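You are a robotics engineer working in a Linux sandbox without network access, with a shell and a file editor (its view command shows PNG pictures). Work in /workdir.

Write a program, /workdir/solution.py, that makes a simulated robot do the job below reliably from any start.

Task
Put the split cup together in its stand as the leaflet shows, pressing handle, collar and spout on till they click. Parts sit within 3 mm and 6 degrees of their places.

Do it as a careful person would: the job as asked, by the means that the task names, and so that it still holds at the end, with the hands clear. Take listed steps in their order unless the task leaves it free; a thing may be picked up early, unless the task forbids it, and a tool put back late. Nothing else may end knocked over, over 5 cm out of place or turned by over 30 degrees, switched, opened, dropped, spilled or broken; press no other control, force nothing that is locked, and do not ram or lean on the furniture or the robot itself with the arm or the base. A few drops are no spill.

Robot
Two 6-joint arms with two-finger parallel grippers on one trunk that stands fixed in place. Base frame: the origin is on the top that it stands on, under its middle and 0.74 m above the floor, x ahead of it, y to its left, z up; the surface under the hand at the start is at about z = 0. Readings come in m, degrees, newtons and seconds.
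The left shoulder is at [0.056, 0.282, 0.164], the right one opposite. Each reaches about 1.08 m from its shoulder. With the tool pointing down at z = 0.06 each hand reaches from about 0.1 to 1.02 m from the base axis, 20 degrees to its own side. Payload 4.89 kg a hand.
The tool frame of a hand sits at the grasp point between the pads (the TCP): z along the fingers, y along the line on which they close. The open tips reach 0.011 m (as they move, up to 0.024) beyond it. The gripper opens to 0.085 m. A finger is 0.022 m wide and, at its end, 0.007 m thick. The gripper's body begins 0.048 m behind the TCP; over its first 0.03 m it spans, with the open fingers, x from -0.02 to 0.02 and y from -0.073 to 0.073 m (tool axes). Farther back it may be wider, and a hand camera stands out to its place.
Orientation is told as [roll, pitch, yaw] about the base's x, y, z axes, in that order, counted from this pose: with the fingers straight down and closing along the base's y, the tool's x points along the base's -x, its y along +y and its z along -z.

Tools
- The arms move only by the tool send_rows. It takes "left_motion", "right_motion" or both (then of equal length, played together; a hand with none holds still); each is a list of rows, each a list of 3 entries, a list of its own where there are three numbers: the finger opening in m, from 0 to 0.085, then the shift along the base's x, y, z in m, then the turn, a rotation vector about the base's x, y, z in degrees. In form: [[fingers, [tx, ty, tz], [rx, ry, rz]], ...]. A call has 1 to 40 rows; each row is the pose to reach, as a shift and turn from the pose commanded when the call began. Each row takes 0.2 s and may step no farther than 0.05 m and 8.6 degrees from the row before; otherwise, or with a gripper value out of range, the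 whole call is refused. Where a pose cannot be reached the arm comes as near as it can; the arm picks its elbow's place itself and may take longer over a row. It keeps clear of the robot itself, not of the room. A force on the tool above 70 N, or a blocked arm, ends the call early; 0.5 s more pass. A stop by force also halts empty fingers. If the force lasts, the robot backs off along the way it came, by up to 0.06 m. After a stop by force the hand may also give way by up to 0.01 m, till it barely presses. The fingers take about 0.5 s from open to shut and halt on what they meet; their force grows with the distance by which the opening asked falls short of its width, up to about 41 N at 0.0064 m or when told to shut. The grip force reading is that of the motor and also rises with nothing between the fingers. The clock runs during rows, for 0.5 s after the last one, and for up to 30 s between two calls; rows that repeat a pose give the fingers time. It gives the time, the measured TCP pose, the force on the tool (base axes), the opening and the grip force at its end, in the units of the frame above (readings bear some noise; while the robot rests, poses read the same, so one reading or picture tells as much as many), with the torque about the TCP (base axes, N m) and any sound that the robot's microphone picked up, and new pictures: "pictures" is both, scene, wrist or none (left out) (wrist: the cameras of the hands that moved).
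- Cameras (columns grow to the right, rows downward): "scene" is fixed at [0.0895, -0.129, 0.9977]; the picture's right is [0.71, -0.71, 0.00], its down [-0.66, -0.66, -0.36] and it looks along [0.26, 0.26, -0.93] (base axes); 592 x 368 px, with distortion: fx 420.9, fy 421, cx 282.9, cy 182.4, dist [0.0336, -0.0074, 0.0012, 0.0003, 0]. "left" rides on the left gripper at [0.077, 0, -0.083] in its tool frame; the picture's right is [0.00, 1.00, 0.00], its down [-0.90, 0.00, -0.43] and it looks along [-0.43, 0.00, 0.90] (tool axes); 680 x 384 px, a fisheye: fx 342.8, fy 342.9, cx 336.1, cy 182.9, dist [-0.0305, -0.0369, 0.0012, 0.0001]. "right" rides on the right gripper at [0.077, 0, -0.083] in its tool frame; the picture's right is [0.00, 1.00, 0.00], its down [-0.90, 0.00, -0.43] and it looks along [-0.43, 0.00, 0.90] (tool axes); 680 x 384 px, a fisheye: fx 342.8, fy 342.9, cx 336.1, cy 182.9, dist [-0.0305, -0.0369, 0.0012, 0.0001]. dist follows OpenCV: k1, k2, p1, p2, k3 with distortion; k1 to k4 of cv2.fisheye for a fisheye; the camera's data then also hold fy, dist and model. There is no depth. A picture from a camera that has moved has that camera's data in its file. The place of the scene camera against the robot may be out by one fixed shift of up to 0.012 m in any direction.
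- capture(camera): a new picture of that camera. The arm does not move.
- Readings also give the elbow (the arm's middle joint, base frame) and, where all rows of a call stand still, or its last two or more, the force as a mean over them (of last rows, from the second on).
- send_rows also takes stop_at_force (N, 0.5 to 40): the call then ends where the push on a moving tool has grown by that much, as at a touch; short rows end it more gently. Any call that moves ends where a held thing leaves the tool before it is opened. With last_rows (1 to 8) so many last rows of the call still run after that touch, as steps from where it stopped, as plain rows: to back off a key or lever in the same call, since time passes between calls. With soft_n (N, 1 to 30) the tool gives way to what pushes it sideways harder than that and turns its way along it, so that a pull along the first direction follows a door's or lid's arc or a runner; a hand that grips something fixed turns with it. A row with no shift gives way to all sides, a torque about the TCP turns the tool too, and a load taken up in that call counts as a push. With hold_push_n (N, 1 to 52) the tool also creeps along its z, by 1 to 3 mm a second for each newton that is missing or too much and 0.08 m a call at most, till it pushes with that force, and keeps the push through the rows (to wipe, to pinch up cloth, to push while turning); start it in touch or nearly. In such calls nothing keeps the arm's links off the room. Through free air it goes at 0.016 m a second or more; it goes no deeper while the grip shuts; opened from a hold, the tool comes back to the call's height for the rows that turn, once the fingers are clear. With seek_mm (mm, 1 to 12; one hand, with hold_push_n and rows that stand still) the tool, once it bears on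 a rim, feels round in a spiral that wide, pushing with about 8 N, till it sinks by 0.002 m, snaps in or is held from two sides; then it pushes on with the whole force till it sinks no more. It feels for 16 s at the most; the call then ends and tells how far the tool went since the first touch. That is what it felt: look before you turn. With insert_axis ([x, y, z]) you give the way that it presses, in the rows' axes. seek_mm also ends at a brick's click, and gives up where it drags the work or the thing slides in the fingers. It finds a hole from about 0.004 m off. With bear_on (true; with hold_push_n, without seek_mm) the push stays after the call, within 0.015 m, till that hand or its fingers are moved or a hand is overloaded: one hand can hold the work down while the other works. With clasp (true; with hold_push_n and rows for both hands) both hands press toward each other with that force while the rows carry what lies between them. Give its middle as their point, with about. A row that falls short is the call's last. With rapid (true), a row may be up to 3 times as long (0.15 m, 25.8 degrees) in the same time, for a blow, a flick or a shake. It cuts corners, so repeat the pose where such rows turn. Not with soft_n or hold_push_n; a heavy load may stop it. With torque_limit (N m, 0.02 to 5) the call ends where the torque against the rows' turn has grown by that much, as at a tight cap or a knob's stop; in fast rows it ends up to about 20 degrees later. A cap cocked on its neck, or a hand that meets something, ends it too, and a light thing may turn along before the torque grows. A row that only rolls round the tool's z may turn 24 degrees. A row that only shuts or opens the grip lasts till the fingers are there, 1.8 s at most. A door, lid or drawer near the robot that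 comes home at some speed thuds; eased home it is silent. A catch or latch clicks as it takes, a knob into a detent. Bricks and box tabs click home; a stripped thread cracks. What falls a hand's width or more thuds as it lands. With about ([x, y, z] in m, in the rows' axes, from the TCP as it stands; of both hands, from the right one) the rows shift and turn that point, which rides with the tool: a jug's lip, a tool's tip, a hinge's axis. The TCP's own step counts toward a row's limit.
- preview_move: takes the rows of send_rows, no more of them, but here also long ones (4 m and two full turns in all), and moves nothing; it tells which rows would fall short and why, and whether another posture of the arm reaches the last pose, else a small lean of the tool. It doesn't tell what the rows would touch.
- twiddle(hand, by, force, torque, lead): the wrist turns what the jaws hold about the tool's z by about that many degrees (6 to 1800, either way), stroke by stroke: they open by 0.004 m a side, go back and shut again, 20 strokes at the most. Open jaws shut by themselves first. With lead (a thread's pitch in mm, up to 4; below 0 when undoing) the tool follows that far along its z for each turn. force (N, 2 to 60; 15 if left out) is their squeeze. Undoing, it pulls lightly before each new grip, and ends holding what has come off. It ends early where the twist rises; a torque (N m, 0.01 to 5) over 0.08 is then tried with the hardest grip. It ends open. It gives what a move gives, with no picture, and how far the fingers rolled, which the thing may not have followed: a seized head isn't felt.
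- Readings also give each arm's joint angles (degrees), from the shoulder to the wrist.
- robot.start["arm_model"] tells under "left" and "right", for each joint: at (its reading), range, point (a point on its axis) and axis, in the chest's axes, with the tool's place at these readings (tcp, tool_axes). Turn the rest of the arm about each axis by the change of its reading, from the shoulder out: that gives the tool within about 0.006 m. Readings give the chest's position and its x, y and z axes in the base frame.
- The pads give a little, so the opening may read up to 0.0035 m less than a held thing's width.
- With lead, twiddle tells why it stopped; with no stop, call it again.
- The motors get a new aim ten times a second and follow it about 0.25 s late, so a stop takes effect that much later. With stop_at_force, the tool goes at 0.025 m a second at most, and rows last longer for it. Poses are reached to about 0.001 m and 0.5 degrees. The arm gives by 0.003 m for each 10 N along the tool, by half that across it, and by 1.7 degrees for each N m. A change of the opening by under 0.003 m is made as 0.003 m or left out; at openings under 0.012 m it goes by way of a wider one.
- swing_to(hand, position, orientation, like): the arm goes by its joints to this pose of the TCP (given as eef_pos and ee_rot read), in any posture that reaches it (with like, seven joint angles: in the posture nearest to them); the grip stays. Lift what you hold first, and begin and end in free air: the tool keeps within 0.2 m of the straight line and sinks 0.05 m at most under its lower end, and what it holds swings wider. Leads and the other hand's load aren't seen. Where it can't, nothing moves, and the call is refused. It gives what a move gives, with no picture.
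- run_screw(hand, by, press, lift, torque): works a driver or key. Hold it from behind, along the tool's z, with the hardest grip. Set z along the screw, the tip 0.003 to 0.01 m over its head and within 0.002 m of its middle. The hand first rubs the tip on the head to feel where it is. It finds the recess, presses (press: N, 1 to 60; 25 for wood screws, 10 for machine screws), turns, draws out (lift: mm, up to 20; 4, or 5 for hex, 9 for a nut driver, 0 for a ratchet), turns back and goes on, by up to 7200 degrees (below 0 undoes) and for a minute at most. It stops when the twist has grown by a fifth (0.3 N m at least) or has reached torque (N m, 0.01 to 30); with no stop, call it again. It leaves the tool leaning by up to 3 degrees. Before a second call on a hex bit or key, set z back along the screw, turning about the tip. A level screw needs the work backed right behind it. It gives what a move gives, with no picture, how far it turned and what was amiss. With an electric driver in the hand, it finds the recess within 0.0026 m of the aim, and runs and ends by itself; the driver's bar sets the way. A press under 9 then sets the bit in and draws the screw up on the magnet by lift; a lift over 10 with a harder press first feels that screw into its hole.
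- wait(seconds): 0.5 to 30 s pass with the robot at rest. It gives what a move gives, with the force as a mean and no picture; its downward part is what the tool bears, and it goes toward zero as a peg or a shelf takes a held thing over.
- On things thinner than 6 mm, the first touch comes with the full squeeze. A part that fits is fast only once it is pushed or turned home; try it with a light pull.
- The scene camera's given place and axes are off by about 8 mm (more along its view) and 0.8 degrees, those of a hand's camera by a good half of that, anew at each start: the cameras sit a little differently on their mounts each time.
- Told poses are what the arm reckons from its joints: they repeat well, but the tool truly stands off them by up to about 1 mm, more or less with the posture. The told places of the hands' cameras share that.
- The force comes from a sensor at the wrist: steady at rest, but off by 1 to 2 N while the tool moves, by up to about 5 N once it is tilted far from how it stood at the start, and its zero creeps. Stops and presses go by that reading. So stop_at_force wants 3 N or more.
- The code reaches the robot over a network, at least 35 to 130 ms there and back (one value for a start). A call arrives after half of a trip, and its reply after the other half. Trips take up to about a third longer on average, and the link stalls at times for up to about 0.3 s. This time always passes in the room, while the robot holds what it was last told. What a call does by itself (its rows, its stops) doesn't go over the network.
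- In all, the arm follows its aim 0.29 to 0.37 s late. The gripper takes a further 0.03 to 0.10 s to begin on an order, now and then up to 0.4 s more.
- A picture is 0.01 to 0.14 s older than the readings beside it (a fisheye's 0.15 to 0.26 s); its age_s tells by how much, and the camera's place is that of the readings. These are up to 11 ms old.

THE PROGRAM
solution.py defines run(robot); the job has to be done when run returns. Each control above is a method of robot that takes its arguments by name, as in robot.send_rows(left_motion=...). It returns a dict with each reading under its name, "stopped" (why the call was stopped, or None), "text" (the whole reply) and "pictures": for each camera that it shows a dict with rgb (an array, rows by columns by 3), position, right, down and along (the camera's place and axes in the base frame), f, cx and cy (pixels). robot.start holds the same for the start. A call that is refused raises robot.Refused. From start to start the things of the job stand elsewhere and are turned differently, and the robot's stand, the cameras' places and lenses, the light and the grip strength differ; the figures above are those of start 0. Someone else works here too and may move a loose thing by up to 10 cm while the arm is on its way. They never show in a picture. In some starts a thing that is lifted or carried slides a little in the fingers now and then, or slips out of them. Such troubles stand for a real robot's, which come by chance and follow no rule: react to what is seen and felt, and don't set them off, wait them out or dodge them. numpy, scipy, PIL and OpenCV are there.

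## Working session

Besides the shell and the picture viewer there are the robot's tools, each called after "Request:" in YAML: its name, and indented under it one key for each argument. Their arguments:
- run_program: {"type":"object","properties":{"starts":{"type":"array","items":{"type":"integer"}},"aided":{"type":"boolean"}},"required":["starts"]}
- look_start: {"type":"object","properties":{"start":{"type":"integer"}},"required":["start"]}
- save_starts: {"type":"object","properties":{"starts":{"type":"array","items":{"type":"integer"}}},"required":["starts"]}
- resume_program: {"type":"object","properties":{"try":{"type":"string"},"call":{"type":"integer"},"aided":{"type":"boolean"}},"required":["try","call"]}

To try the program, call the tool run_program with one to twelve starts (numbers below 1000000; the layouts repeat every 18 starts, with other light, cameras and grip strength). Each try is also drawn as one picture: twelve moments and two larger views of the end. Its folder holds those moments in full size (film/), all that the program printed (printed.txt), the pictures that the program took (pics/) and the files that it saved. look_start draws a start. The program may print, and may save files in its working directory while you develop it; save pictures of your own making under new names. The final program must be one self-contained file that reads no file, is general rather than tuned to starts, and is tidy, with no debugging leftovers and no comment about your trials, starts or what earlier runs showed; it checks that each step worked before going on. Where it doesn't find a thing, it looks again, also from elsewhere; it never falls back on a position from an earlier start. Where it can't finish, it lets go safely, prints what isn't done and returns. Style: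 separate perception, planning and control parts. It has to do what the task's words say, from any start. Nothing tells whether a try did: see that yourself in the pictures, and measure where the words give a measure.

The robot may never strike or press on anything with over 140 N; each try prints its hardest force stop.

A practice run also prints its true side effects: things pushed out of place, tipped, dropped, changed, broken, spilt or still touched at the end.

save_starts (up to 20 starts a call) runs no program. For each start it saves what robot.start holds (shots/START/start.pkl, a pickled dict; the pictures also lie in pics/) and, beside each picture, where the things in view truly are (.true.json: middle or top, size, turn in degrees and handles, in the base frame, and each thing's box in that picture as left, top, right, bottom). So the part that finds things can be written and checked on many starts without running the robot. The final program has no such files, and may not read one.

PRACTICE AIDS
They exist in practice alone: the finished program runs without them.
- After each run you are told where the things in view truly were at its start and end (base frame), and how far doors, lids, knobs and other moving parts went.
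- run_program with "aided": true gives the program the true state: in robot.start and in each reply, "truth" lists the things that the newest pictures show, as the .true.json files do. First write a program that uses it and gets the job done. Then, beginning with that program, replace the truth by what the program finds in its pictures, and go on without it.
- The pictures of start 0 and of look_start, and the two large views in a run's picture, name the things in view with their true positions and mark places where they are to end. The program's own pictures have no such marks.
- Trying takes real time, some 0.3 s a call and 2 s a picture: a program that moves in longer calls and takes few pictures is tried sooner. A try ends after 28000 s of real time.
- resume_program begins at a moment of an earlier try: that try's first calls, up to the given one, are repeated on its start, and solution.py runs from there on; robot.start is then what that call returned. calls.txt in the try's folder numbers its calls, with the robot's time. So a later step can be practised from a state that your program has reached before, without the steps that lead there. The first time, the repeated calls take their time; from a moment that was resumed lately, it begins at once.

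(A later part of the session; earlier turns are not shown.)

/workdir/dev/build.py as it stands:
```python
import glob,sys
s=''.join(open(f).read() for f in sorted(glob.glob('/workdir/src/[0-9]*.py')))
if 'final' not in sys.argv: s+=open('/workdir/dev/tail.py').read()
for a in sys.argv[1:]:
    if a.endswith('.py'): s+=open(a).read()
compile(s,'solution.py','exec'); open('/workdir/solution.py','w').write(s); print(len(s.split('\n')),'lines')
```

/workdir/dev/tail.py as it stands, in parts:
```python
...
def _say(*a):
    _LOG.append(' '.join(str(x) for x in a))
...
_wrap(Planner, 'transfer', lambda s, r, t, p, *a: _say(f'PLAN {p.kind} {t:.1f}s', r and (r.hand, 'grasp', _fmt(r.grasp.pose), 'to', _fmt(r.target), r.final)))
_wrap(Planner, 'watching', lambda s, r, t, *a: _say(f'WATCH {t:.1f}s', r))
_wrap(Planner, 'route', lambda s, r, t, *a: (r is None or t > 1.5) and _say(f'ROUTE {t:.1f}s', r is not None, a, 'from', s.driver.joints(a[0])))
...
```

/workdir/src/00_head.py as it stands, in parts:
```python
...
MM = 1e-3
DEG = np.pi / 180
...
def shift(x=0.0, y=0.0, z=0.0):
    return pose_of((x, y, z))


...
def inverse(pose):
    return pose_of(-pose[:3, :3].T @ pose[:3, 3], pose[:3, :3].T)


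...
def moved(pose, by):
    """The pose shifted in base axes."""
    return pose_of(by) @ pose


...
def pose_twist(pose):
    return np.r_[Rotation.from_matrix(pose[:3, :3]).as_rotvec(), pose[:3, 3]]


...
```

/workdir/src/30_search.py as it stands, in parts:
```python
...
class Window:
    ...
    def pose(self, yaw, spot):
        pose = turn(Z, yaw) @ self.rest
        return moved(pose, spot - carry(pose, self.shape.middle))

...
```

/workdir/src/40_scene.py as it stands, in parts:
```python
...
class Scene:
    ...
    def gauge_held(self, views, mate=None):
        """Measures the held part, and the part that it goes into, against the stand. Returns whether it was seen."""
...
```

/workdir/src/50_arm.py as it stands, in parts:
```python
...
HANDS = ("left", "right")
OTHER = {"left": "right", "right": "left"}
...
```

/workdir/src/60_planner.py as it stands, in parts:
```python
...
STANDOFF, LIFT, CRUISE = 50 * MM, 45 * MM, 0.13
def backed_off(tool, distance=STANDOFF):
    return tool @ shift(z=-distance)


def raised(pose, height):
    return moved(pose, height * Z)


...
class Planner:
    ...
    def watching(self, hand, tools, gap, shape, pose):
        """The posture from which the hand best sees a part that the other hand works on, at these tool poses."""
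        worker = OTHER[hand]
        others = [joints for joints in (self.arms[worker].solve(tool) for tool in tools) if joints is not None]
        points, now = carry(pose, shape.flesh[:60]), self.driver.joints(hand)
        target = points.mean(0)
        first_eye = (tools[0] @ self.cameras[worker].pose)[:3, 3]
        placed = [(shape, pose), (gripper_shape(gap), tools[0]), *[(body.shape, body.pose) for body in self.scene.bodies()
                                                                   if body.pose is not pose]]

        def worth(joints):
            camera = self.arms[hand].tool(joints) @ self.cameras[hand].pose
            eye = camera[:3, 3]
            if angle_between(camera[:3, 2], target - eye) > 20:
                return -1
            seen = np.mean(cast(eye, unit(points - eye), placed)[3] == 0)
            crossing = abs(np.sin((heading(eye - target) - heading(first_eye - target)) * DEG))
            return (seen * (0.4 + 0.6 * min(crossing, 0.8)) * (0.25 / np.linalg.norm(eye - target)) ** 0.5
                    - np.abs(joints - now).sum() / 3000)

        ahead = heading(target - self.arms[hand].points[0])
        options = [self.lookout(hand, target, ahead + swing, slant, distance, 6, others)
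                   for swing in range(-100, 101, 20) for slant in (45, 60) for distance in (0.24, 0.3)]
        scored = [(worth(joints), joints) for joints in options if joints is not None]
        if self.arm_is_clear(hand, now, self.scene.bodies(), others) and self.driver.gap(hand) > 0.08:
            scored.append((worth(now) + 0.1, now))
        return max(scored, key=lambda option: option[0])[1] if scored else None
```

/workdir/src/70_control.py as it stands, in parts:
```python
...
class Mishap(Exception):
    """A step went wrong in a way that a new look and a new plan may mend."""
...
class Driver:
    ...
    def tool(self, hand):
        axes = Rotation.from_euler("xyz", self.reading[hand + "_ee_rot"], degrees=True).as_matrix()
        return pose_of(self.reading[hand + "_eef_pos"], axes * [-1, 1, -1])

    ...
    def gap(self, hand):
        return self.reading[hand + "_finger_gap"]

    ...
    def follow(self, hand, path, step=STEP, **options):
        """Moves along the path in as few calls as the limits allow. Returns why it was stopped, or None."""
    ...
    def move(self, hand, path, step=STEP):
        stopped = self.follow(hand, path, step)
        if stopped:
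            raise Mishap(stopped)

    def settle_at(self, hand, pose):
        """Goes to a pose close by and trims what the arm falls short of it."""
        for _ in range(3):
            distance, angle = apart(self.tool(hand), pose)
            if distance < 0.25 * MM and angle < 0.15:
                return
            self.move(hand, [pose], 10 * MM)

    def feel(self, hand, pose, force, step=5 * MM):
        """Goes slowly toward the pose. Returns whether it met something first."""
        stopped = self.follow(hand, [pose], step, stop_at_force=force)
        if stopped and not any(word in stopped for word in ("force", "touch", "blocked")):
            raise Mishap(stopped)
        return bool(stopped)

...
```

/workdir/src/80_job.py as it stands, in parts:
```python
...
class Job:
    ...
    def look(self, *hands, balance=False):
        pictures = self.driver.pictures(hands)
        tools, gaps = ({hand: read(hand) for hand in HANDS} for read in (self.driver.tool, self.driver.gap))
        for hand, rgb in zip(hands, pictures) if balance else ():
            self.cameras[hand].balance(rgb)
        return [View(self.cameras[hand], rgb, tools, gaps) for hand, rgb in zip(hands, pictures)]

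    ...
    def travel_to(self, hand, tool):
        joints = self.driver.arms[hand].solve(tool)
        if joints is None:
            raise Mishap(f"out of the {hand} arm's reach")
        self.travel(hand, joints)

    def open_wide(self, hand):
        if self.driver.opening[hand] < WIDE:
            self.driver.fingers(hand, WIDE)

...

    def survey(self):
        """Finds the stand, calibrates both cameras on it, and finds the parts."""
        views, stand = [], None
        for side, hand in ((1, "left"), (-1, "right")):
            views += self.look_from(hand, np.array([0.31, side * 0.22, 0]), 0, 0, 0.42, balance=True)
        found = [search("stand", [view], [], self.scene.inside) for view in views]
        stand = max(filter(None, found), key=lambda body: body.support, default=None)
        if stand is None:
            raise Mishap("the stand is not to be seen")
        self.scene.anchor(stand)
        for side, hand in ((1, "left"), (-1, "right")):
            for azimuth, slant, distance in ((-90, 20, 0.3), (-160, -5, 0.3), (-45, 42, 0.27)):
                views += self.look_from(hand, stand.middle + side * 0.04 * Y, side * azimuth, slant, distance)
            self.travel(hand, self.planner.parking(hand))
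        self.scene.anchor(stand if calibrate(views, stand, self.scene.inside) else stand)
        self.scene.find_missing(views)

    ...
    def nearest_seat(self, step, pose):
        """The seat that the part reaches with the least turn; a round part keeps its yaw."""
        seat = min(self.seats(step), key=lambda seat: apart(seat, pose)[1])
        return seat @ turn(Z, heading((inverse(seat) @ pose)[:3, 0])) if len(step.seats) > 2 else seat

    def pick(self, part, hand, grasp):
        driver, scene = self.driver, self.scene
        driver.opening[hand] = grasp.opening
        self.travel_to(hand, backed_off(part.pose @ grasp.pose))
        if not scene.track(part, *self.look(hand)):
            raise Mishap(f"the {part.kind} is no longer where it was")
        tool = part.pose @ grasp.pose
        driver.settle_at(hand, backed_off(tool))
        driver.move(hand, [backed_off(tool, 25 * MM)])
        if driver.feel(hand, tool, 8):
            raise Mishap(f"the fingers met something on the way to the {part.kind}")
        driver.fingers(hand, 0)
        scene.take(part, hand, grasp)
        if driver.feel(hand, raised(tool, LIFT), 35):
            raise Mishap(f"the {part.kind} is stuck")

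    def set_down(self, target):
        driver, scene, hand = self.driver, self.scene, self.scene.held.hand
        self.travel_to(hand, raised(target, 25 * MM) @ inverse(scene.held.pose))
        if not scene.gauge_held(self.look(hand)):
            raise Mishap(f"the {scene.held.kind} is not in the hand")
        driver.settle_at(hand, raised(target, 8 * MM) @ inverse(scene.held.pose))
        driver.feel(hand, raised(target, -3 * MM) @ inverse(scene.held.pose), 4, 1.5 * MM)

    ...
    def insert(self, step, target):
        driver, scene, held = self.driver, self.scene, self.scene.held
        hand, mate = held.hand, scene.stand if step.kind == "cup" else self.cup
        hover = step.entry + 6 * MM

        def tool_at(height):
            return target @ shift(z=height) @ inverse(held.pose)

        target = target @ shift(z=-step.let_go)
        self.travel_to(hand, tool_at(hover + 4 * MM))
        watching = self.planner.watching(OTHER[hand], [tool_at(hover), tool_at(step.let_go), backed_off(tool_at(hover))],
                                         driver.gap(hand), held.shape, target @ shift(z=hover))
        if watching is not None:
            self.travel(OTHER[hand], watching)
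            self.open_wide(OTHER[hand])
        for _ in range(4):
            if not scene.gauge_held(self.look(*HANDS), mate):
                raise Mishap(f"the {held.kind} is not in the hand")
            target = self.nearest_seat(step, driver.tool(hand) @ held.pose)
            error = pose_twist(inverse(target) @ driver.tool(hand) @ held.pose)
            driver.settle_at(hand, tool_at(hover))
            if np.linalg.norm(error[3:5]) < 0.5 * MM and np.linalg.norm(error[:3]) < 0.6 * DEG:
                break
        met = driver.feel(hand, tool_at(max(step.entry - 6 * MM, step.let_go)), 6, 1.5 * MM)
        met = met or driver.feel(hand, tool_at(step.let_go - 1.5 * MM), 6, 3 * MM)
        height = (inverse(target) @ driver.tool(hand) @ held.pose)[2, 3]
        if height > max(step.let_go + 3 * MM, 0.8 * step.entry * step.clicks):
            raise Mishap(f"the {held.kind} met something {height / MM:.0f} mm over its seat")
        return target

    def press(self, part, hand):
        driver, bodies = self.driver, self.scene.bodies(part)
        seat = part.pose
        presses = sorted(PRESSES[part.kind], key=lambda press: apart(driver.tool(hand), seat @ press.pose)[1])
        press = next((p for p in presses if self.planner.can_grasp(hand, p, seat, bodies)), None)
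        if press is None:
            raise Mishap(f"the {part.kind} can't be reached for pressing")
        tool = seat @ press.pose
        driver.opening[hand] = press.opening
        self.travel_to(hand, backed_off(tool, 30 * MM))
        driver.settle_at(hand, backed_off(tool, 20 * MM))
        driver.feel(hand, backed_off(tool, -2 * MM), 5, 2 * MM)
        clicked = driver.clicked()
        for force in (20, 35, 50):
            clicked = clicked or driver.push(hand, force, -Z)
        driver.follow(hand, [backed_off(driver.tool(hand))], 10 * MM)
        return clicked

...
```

Request:
run_program:
  starts: [0]
  aided: true

```text
start 0: the program ran to its end; ended at 88 s after 39 calls; force stops 0; side effects: split body is still touched; picture: runs/009_start0/film.png
truly, at the start (base frame, m): split cup middle [0.215, 0.282, 0.049], turned -74.0 degrees; long divider middle [0.284, -0.14, 0.047], turned -90.0 degrees; medium divider middle [0.374, -0.14, 0.047], turned -90.0 degrees; medium divider middle [0.464, -0.14, 0.047], turned -90.0 degrees; short divider middle [0.329, -0.27, 0.047], turned -90.0 degrees; short divider middle [0.419, -0.27, 0.047], turned -90.0 degrees; dust lid middle [0.483, 0.06, 0.026], turned -90.0 degrees; cup handle middle [0.229, 0.434, 0.018], turned 81.0 degrees; cup collar middle [0.372, 0.228, 0.017], turned 16.0 degrees; cup spout middle [0.448, 0.37, 0.076], turned -90.0 degrees; split cup leaflet middle [0.65, 0.077, 0.133], turned -90.0 degrees; split cup board middle [0.373, 0.06, 0.033], turned -90.0 degrees; cup stand middle [0.343, 0.06, 0.026], turned -90.0 degrees
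truly, at the end (base frame, m): split cup middle [0.343, 0.06, 0.094], turned -91.0 degrees; long divider middle [0.284, -0.14, 0.047], turned -90.0 degrees; medium divider middle [0.374, -0.14, 0.047], turned -90.0 degrees; medium divider middle [0.464, -0.14, 0.047], turned -90.0 degrees; short divider middle [0.329, -0.27, 0.047], turned -90.0 degrees; short divider middle [0.419, -0.27, 0.047], turned -90.0 degrees; dust lid middle [0.483, 0.06, 0.026], turned -90.0 degrees; cup handle middle [0.229, 0.434, 0.018], turned 81.0 degrees; cup collar middle [0.372, 0.228, 0.017], turned 16.0 degrees; cup spout middle [0.448, 0.37, 0.076], turned -90.0 degrees; cup stand middle [0.343, 0.06, 0.026], turned -90.0 degrees; split cup board middle [0.373, 0.06, 0.033], turned -90.0 degrees; split cup leaflet middle [0.65, 0.077, 0.133], turned -90.0 degrees
Not done: no clear way for the right arm
```

```bash
cd /workdir; cut -c1-300 runs/009_start0/log.txt | tail -n +27 | head -75
```

```text
  #29 t=67.6 l n=16 g=14 d=[-165.1    8.5 -127.5] r=73  -> [255.  293.7 142.6] F [-0.1, 0.1, 0.1] gap 13.6/0.0 
TRACK v8 True cup [215.0 282.4 9.0] rpy [ -0.1   0.  -73.7] sup 0.80 ev 948 doubt [0.13 0.13 0.13 0.17 0.17 0.19] vs truth [ 0.1  0.4 -0. ] tilt 0
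  #32 t=70.8 l n=5 g=14 d=[-0.5  0.2  0.7] r=0  -> [254.1 293.7 143.6] F [0.2, 0.4, -0.1] gap 13.6/0.0 
  #33 t=72.5 l n=5 g=14 d=[ 0.4  0.2 -0.3] r=0  -> [254.4 294.2 143.5] F [0.2, 0.1, -0.1] gap 13.6/0.0 
  #34 t=74.2 l n=5 g=14 d=[ 0.1 -0.3 -0.2] r=0  -> [254.5 294.2 143.5] F [0.1, 0.5, 0.0] gap 13.6/0.0 
  #35 t=75.9 l n=5 g=14 d=[ -0.   -0.3 -25.2] r=0  -> [254.5 293.  117.7] F [-0.1, 0.4, 0.2] gap 13.6/0.0 
  #36 t=78.4 l n=9 g=14 d=[ -0.1   0.8 -24.4] r=0 {'stop_at_force': 8} -> [254.4 293.8  93.2] F [0.0, 0.4, 0.2] gap 13.6/0.1 
  #37 t=79.9 l n=3 g=0 d=[0. 0. 0.] r=0  -> [254.4 293.8  93.2] F [-0.2, 0.3, 0.5] gap 4.8/38.5 
  #38 t=83.4 l n=14 g=0 d=[ 0.   0.  45.1] r=0 {'stop_at_force': 35} -> [254.5 294.5 138.3] F [-0.3, 0.2, -1.6] gap 4.8/38.6 
  #39 t=87.7 l n=17 g=0 d=[ 129.6 -235.    -0.7] r=16  -> [384.1  59.2 137.9] F [0.1, 0.1, -0.9] gap 4.8/38.0 
WATCH 0.1s [ 66.04   6.27 118.73 136.96 115.77  64.65]
ROUTE 0.1s False ('right', array([ 66.04,   6.27, 118.73, 136.96, 115.77,  64.65])) from [  0.  -17.6 116.1  98.6  90.   -0.1]
MISHAP no clear way for the right arm
```

```bash
cd /workdir; python3 - <<'E'
s=open('/workdir/src/60_planner.py').read()
s=s.replace('''        """The posture from which the hand best sees a part that the other hand works on, at these tool poses."""''','''        """Postures from which the hand sees a part that the other hand works on at these tool poses, best first."""''')
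s=s.replace('''        return max(scored, key=lambda option: option[0])[1] if scored else None''','''        return [joints for _, joints in sorted(scored, key=lambda option: -option[0])]''')
open('/workdir/src/60_planner.py','w').write(s)
s=open('/workdir/src/70_control.py').read()
a=s.index('    def settle_at'); b=s.index('    def feel')
s=s[:a]+s[b:]
s=s.replace('''    def feel(self, hand, pose, force, step=5 * MM):
        """Goes slowly toward the pose. Returns whether it met something first."""
        stopped = self.follow(hand, [pose], step, stop_at_force=force)''','''    def feel(self, hand, way, force, step=5 * MM):
        """Shifts the tool slowly by this vector. Returns whether it met something first."""
        stopped = self.follow(hand, [moved(self.tool(hand), way)], step, stop_at_force=force)''')
open('/workdir/src/70_control.py','w').write(s)
s=open('/workdir/src/80_job.py').read()
s=s.replace('''        driver.settle_at(hand, backed_off(tool))
        driver.move(hand, [backed_off(tool, 25 * MM)])
        if driver.feel(hand, tool, 8):''','''        driver.move(hand, [backed_off(tool, 40 * MM), backed_off(tool, 28 * MM)], 10 * MM)
        if driver.feel(hand, (tool - driver.tool(hand))[:3, 3], 8):''')
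s=s.replace("driver.feel(hand, raised(tool, LIFT), 35)","driver.feel(hand, LIFT * Z, 35)")
s=s.replace('''        driver.settle_at(hand, raised(target, 8 * MM) @ inverse(scene.held.pose))
        driver.feel(hand, raised(target, -3 * MM) @ inverse(scene.held.pose), 4, 1.5 * MM)''','''        driver.move(hand, [raised(target, 8 * MM) @ inverse(scene.held.pose)], 10 * MM)
        driver.feel(hand, -12 * MM * Z, 4, 1.5 * MM)''')
a=s.index('        self.travel_to(hand, tool_at(hover + 4 * MM))'); b=s.index('        height = (inverse(target)')
s=s[:a]+'''        self.travel_to(hand, tool_at(hover + 6 * MM))
        self.watch(OTHER[hand], [tool_at(hover), tool_at(step.let_go), backed_off(tool_at(hover))], held.shape,
                   target @ shift(z=hover))
        driver.move(hand, [tool_at(hover)], 10 * MM)
        for _ in range(5):
            if not scene.gauge_held(self.look(*HANDS), mate):
                raise Mishap(f"the {held.kind} is not in the hand")
            target = self.nearest_seat(step, driver.tool(hand) @ held.pose)
            error = pose_twist(inverse(target) @ driver.tool(hand) @ held.pose)
            if np.linalg.norm(error[3:5]) < 0.35 * MM and np.linalg.norm(error[:3]) < 0.5 * DEG:
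                break
            driver.move(hand, [tool_at(hover + 4 * MM), tool_at(hover)], 4 * MM)
        down = -target[:3, 2]
        first = min(12 * MM, error[5] - step.let_go)
        if not driver.feel(hand, first * down, 6, 1.5 * MM):
            driver.feel(hand, (error[5] - first - step.let_go + 1.5 * MM) * down, 6, 3 * MM)
'''+s[b:]
s=s.replace('''    def survey(self):''','''    def watch(self, hand, tools, shape, pose):
        """Brings the hand's camera to where it sees a part that the other hand works on."""
        for joints in self.planner.watching(hand, tools, self.driver.gap(OTHER[hand]), shape, pose)[:12]:
            if np.abs(joints - self.driver.joints(hand)).max() < 0.3:
                return
            route = self.planner.route(hand, joints)
            if route:
                self.driver.move(hand, route)
                return self.open_wide(hand)

    def survey(self):''')
s=s.replace('''        driver.settle_at(hand, backed_off(tool, 20 * MM))
        driver.feel(hand, backed_off(tool, -2 * MM), 5, 2 * MM)''','''        driver.move(hand, [backed_off(tool, 20 * MM)], 10 * MM)
        driver.feel(hand, 22 * MM * tool[:3, 2], 5, 2 * MM)''')
open('/workdir/src/80_job.py','w').write(s)
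s=open('/workdir/dev/tail.py').read()
s=s.replace("_say(f'WATCH {t:.1f}s', r)","_say(f'WATCH {t:.1f}s', len(r), r[:1])")
open('/workdir/dev/tail.py','w').write(s)
E
python3 dev/build.py
```

```text
1713 lines
```

Request:
run_program:
  starts: [0]
  aided: true

```text
start 0: the program ran to its end; ended at 457 s after 269 calls; force stops 0; side effects: split spout is still touched; picture: runs/010_start0/film.png
truly, at the start (base frame, m): split cup middle [0.215, 0.282, 0.049], turned -74.0 degrees; long divider middle [0.284, -0.14, 0.047], turned -90.0 degrees; medium divider middle [0.374, -0.14, 0.047], turned -90.0 degrees; medium divider middle [0.464, -0.14, 0.047], turned -90.0 degrees; short divider middle [0.329, -0.27, 0.047], turned -90.0 degrees; short divider middle [0.419, -0.27, 0.047], turned -90.0 degrees; dust lid middle [0.483, 0.06, 0.026], turned -90.0 degrees; cup handle middle [0.229, 0.434, 0.018], turned 81.0 degrees; cup collar middle [0.372, 0.228, 0.017], turned 16.0 degrees; cup spout middle [0.448, 0.37, 0.076], turned -90.0 degrees; split cup leaflet middle [0.65, 0.077, 0.133], turned -90.0 degrees; split cup board middle [0.373, 0.06, 0.033], turned -90.0 degrees; cup stand middle [0.343, 0.06, 0.026], turned -90.0 degrees
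truly, at the end (base frame, m): split cup middle [0.344, 0.06, 0.063], turned -91.0 degrees; long divider middle [0.344, 0.061, 0.065], turned -91.0 degrees; medium divider middle [0.357, 0.059, 0.065], turned -91.0 degrees; medium divider middle [0.331, 0.061, 0.065], turned -91.0 degrees; short divider middle [0.33, -0.27, 0.047], turned -90.0 degrees; short divider middle [0.42, -0.27, 0.047], turned -90.0 degrees; dust lid middle [0.483, 0.06, 0.026], turned -90.0 degrees; cup handle middle [0.229, 0.434, 0.018], turned 81.0 degrees; cup collar middle [0.344, 0.06, 0.103], turned 14.0 degrees; cup spout middle [0.344, 0.124, 0.122], turned -91.0 degrees; cup stand middle [0.343, 0.06, 0.026], turned -90.0 degrees; split cup board middle [0.373, 0.06, 0.033], turned -90.0 degrees; split cup leaflet middle [0.65, 0.077, 0.133], turned -90.0 degrees
cup True [-0.1   0.28  0.01 -0.17 -0.19 -0.06]
long divider True [ 0.24  0.15 -0.54 -0.23  0.22  0.69]
medium divider True [ 0.84 -0.96 -1.28  0.67  0.23  1.22]
medium divider True [ 0.16  0.35 -0.84  0.5   0.14  0.95]
no click
collar True [-0.55 -0.29 -0.   -0.16  0.46  0.18]
Not done: the spout met something 28 mm over its seat
```

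```bash
cd /workdir; cut -c1-280 runs/010_start0/log.txt | tail -n +27 | head -60
```

```text
  #29 t=67.6 l n=16 g=14 d=[-165.5    8.2 -127. ] r=74  -> [254.3 294.2 143.7] F [0.1, 0.3, 0.1] gap 13.6/0.0 
TRACK v8 True cup [215.0 282.5 9.1] rpy [ -0.2   0.  -73.8] sup 0.79 ev 938 doubt [0.13 0.14 0.13 0.17 0.17 0.2 ] vs truth [0.1 0.5 0.1] tilt 0
  #32 t=71.2 l n=7 g=14 d=[  0.2  -0.1 -22.4] r=0  -> [253.7 293.1 121.2] F [-0.6, 0.3, 0.0] gap 13.6/0.0 
  #33 t=73.9 l n=10 g=14 d=[  0.8   0.9 -27.9] r=0 {'stop_at_force': 8} -> [255.1 294.1  92.9] F [-0.3, 0.1, 0.3] gap 13.6/0.1 
  #34 t=75.4 l n=3 g=0 d=[0. 0. 0.] r=0  -> [255.1 294.1  93. ] F [-0.1, 0.1, 0.2] gap 4.8/37.9 
  #35 t=78.9 l n=14 g=0 d=[ 0.  0. 45.] r=0 {'stop_at_force': 35} -> [255.  294.6 138.1] F [-0.2, 0.0, -1.1] gap 4.8/38.7 
  #36 t=83.1 l n=17 g=0 d=[ 129.1 -235.     1.5] r=16  -> [384.1  59.2 139.9] F [-0.5, 0.3, -0.8] gap 4.8/37.9 
WATCH 0.1s 20 [array([ 66.05,   6.28, 118.74, 137.01, 115.75,  64.73])]
ROUTE 0.2s False ('right', array([ 66.05,   6.28, 118.74, 137.01, 115.75,  64.73])) from [  0.2 -17.5 115.8  98.4  90.2   0.3]
ROUTE 0.2s False ('right', array([ 60.24,  -1.32, 129.85, 150.63, 108.03,  38.12])) from [  0.2 -17.5 115.8  98.4  90.2   0.3]
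ROUTE 0.2s False ('right', array([ 72.09,   2.86, 116.45, 128.37, 116.85,  71.35])) from [  0.2 -17.5 115.8  98.4  90.2   0.3]
ROUTE 0.2s False ('right', array([ 73.12,  13.65, 100.63, 112.26, 118.16,  95.06])) from [  0.2 -17.5 115.8  98.4  90.2   0.3]
  #37 t=88.7 r n=20 g=85 d=[ -63.3  235.1 -101.2] r=102  -> [356.5 -51.1 169.1] F [-0.4, 0.4, -0.1] gap 85.2/0.1 
  #38 t=90.4 l n=5 g=0 d=[-0.1  0.4 -6.1] r=0  -> [384.7  59.6 133. ] F [-0.5, 0.3, -1.2] gap 4.8/38.3 
HELD v[9, 10] True cup [0.7 -40.5 83.5] rpy [-179.9   -0.1 -178.7] sup 0.67 ev 417 doubt [0.15 0.14 0.12 0.2  0.16 0.21] vs truth [0.1 0.3 0.5] tilt 0 at [344.2 60.5 49.5] rpy [  0.1   0.3 -91.3] mate [343.0 59.6 23.3] rpy [ -0.1   0.  -90. ] 0.82 0.4s
  #42 t=93.8 l n=6 g=0 d=[-0.8  0.4 -0.4] r=1  -> [383.6  60.2 133.1] F [-0.1, 0.3, -1.2] gap 4.8/37.7 
HELD v[11, 12] True cup [0.7 -40.3 83.7] rpy [-179.8   -0.1 -178.7] sup 0.68 ev 424 doubt [0.14 0.13 0.12 0.19 0.16 0.21] vs truth [-0.2 -0.1  0.6] tilt 0 at [342.7 59.8 49.6] rpy [ -0.1  -0.1 -90.3] mate [343.0 59.6 23.3] rpy [ -0.1   0.  -90. ] 0.83 0.4s
  #46 t=97.3 l n=6 g=0 d=[ 0.4 -0.2 -0.4] r=0  -> [383.7  60.1 132.9] F [0.4, 0.1, -1.3] gap 4.8/38.0 
HELD v[13, 14] True cup [0.8 -40.6 83.7] rpy [-179.9   -0.1 -178.7] sup 0.66 ev 404 doubt [0.15 0.13 0.12 0.2  0.17 0.21] vs truth [-0.1 -0.4  0.4] tilt 0 at [342.8 59.5 49.4] rpy [ -0.1  -0.1 -89.8] mate [343.0 59.6 23.3] rpy [ -0.1   0.  -90. ] 0.82 0.4s
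  #50 t=102.2 l n=13 g=0 d=[ -0.   0. -12.] r=0 {'stop_at_force': 6} -> [383.8  60.2 120.7] F [-0.4, 0.2, -0.7] gap 4.8/37.9 
  #51 t=104.9 l n=10 g=0 d=[ -0.    0.  -15.6] r=0 {'stop_at_force': 6} -> [383.8  59.9 106.8] F [-1.3, 0.5, 5.1] gap 4.8/37.8 
  #52 t=106.8 l n=3 g=14 d=[0. 0. 0.] r=0  -> [383.7  60.  106.9] F [-0.3, 0.0, 0.0] gap 14.0/0.1 
  #53 t=109.6 l n=10 g=14 d=[ 0.3  0.1 50. ] r=0  -> [383.9  60.  155.2] F [-0.2, 0.4, -0.4] gap 14.0/0.1 
PLACED v[15, 16] True cup [342.8 59.8 23.2] rpy [ -0.2   0.3 -90. ] sup 0.73 ev 472 doubt [0.16 0.15 0.13 0.22 0.18 0.21] vs truth [-0.  -0.4  0.2] tilt 0
PLAN long divider 0.0s ('right', 'grasp', '[0.0 0.0 83.3] rpy [180.   0. 180.]', 'to', '[342.9 59.7 46.2] rpy [ 0.2 -0.3 90. ]', True)
  #57 t=113.8 r n=9 g=12 d=[-68.8 -89.6 -27.6] r=29  -> [ 287.5 -140.7  141.4] F [0.4, 0.3, -0.1] gap 11.6/0.1 
TRACK v17 True long divider [282.3 -140.5 8.8] rpy [ 2.3 -0.1 89.9] sup 0.69 ev 290 doubt [0.21 0.26 0.14 0.39 0.27 0.64] vs truth [-0.2 -0.5 -0.7] tilt 2
  #60 t=117.1 r n=7 g=12 d=[ -0.8   0.1 -21.3] r=0  -> [ 286.8 -140.3  120.3] F [-0.3, -0.2, -0.1] gap 11.6/0.1 
  #61 t=119.8 r n=10 g=12 d=[ -1.2  -0.3 -28.2] r=0 {'stop_at_force': 8} -> [ 285.6 -141.5   92. ] F [-0.5, 0.1, 0.4] gap 11.6/0.1 
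  #62 t=121.3 r n=3 g=0 d=[0. 0. 0.] r=0  -> [ 285.7 -141.5   92. ] F [-0.5, -0.2, 0.3] gap 2.8/35.5 
  #63 t=124.8 r n=14 g=0 d=[ 0.  0. 45.] r=0 {'stop_at_force': 35} -> [ 286.4 -141.   136.5] F [-0.3, -0.3, -0.7] gap 2.8/35.7 
ROUTE 0.2s False ('right', array([ 45.28,  10.05, 101.2 , 111.32,  89.64, -44.7 ])) from [ 28.1 -13.8 133.7 118.1  88.7 -62.1]
  #64 t=129.4 l n=18 g=14 d=[ 36.  225.6 114.8] r=89  -> [420.  285.4 269.4] F [0.4, 0.3, -0.1] gap 14.0/0.0 
  #65 t=132.8 r n=13 g=0 d=[ 57.1 199.9  62.1] r=2  -> [342.4  59.  199.2] F [-0.2, -0.4, -0.1] gap 2.8/35.4 
WATCH 0.1s 15 [array([ 39.2 , -43.66, 140.16, 124.15,  93.36,   6.45])]
ROUTE 0.1s False ('left', array([ 39.2 , -43.66, 140.16, 124.15,  93.36,   6.45])) from [  0.  -17.4 115.9  98.4  89.9  -0.1]
ROUTE 0.1s False ('left', array([ 66.99, -13.39, 120.84, 115.23, 116.81,  73.2 ])) from [  0.  -17.4 115.9  98.4  89.9  -0.1]
ROUTE 0.1s False ('left', array([ 59.39, -27.62, 132.51, 124.56, 110.11,  43.95])) from [  0.  -17.4 115.9  98.4  89.9  -0.1]
ROUTE 0.1s False ('left', array([ 36.63, -30.93, 123.86, 105.74,  90.93,   4.63])) from [  0.  -17.4 115.9  98.4  89.9  -0.1]
  #66 t=138.1 l n=21 g=14 d=[  43.5 -108.3   -3.7] r=114  -> [463.6 177.6 266.1] F [-0.4, -0.5, -0.7] gap 14.0/0.1 
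  #67 t=140.6 l n=9 g=14 d=[ 10.9 -41.4  -6.6] r=39  -> [474.6 136.  259.4] F [-1.1, -1.1, -0.7] gap 14.0/0.0 
  #68 t=142.3 l n=3 g=85 d=[0. 0. 0.] r=0  -> [474.6 136.  259.4] F [-0.8, -1.4, -0.8] gap 85.2/0.1 
  #69 t=144.0 r n=5 g=0 d=[ 1.   0.1 -6.6] r=0  -> [343.5  58.7 192.8] F [-0.3, -0.1, -0.4] gap 2.8/35.6 
HELD v[18, 19] True long divider [-0.6 -0.1 82.7] rpy [179.9  -0.3 179.9] sup 0.80 ev 187 doubt [0.19 0.33 0.24 0.36 0.28 0.37] vs truth [-0.5 -0.3 -0.4] tilt 0 at [343.6 59.7 110.1] rpy [-0.1 -0.  89.8] mate [342.9 59.6 22.8] rpy [ -0.2   0.2 -90. ] 0.72 0.4s
  #73 t=147.6 r n=6 g=0 d=[ 0.1 -0.6 -1.4] r=0  -> [344.1  58.2 190.6] F [0.1, -0.2, 0.0] gap 2.8/35.7 
HELD v[20, 21] True long divider [-0.5 0.2 82.7] rpy [179.9  -0.4 179.9] sup 0.78 ev 182 doubt [0.18 0.36 0.25 0.36 0.28 0.37] vs truth [-0.4 -0.5 -0.5] tilt 0 at [343.5 59.7 108.0] rpy [ 0.2 -0.3 90.4] mate [342.8 59.5 22.6] rpy [ -0.2   0.1 -89.8] 0.73 0.4s
  #77 t=151.2 r n=7 g=0 d=[-0.4 -0.1  0.7] r=0  -> [344.1  58.2 191.9] F [-0.6, -0.4, -0.3] gap 2.8/35.6 
HELD v[22, 23] True long divider [-0.5 0.3 82.5] rpy [179.9  -0.3 179.9] sup 0.74 ev 171 doubt [0.18 0.34 0.27 0.37 0.29 0.37] vs truth [-0.5 -0.5 -0.1] tilt 0 at [343.4 59.7 109.4] rpy [ 0.2 -0.4 90.4] mate [342.8 59.5 22.5] rpy [ -0.2   0.1 -89.8] 0.71 0.4s
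  #81 t=154.7 r n=6 g=0 d=[-0.4 -0.  -0.9] r=0  -> [342.8  58.6 190.3] F [-0.1, -0.2, 0.0] gap 2.8/35.6 
HELD v[24, 25] True long divider [-0.3 0.3 82.8] rpy [180.   -0.3 179.9] sup 0.79 ev 183 doubt [0.19 0.34 0.25 0.37 0.29 0.37] vs truth [-0.7 -0.9  0.1] tilt 0 at [342.1 58.9 107.6] rpy [ 0.3  0.3 89.9] mate [342.8 59.5 22.5] rpy [ -0.2   0.1 -89.9] 0.74 0.4s
  #85 t=158.4 r n=7 g=0 d=[ 0.8 -0.2  0.9] r=0  -> [343.8  57.6 192.2] F [-0.4, 0.0, -0.6] gap 2.8/35.8 
HELD v[26, 27] True long divider [-0.6 0.2 82.9] rpy [179.9  -0.2 179.9] sup 0.76 ev 177 doubt [0.19 0.35 0.25 0.38 0.29 0.37] vs truth [ 0.3 -0.1 -0.2] tilt 1 at [343.2 59.2 109.3] rpy [ 0.2 -0.5 89.9] mate [342.8 59.6 22.5] rpy [ -0.1   0.1 -89.8] 0.68 0.4s
  #89 t=163.3 r n=13 g=0 d=[ -0.   0. -12.] r=0 {'stop_at_force': 6} -> [344.   57.9 179.9] F [-0.4, -0.1, -0.2] gap 2.8/35.1 
  #90 t=168.4 r n=22 g=0 d=[ -0.1   0.1 -53.3] r=0 {'stop_at_force': 6} -> [343.7  57.8 126.9] F [-0.5, -0.1, -0.1] gap 2.8/35.5 
  #91 t=169.9 r n=3 g=12 d=[0. 0. 0.] r=0  -> [343.7  57.8 126.9] F [-0.6, 0.1, 0.0] gap 12.0/0.0 
  #92 t=172.6 r n=10 g=12 d=[ 0.3 -0.6 50. ] r=0  -> [344.3  57.  176.5] F [-0.6, -0.2, -0.8] gap 12.0/0.0 
PLACED v[28, 29] True long divider [342.6 59.3 26.2] rpy [ 0.4  0.1 89.6] sup 0.70 ev 94 doubt [1.66 0.77 0.34 1.34 2.16 0.47] vs truth [-0.2 -1.6 -1.3] tilt 0
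PLAN medium divider 0.0s ('right', 'grasp', '[0.0 0.0 83.3] rpy [180.   0. 180.]', 'to', '[355.9 59.6 45.5] rpy [ 0.1 -0.1 90.2]', True)
  #96 t=177.1 r n=11 g=12 d=[  34.2 -198.   -34. ] r=2  -> [ 378.  -140.9  142.3] F [-0.1, -0.2, -0.1] gap 12.0/0.1 
TRACK v30 True medium divider [372.9 -140.8 9.4] rpy [ 2.1  0.  89.9] sup 0.90 ev 459 doubt [0.16 0.21 0.13 0.34 0.21 0.41] vs truth [ 0.3 -0.8 -0.2] tilt 2
```

```bash
cd /workdir; ls; wc -l src/*.py dev/*.py
```

```text
dev
pics
runs
shots
solution.py
src
start0
   225 src/00_head.py
   125 src/10_shapes.py
   289 src/20_vision.py
   153 src/30_search.py
    79 src/40_scene.py
    92 src/50_arm.py
   104 src/55_grasps.py
   216 src/60_planner.py
    96 src/70_control.py
   244 src/80_job.py
    43 dev/ba.py
    35 dev/base.py
     6 dev/build.py
    28 dev/cam.py
    16 dev/d1.py
    40 dev/d2.py
    15 dev/d3.py
    11 dev/d4.py
    16 dev/d5.py
    16 dev/d6.py
    16 dev/d7.py
    24 dev/d8.py
    95 dev/lib.py
    26 dev/meas.py
    17 dev/mont.py
    19 dev/sheet.py
    19 dev/t1.py
    17 dev/t2.py
    32 dev/t3.py
    89 dev/tail.py
  2203 total
```

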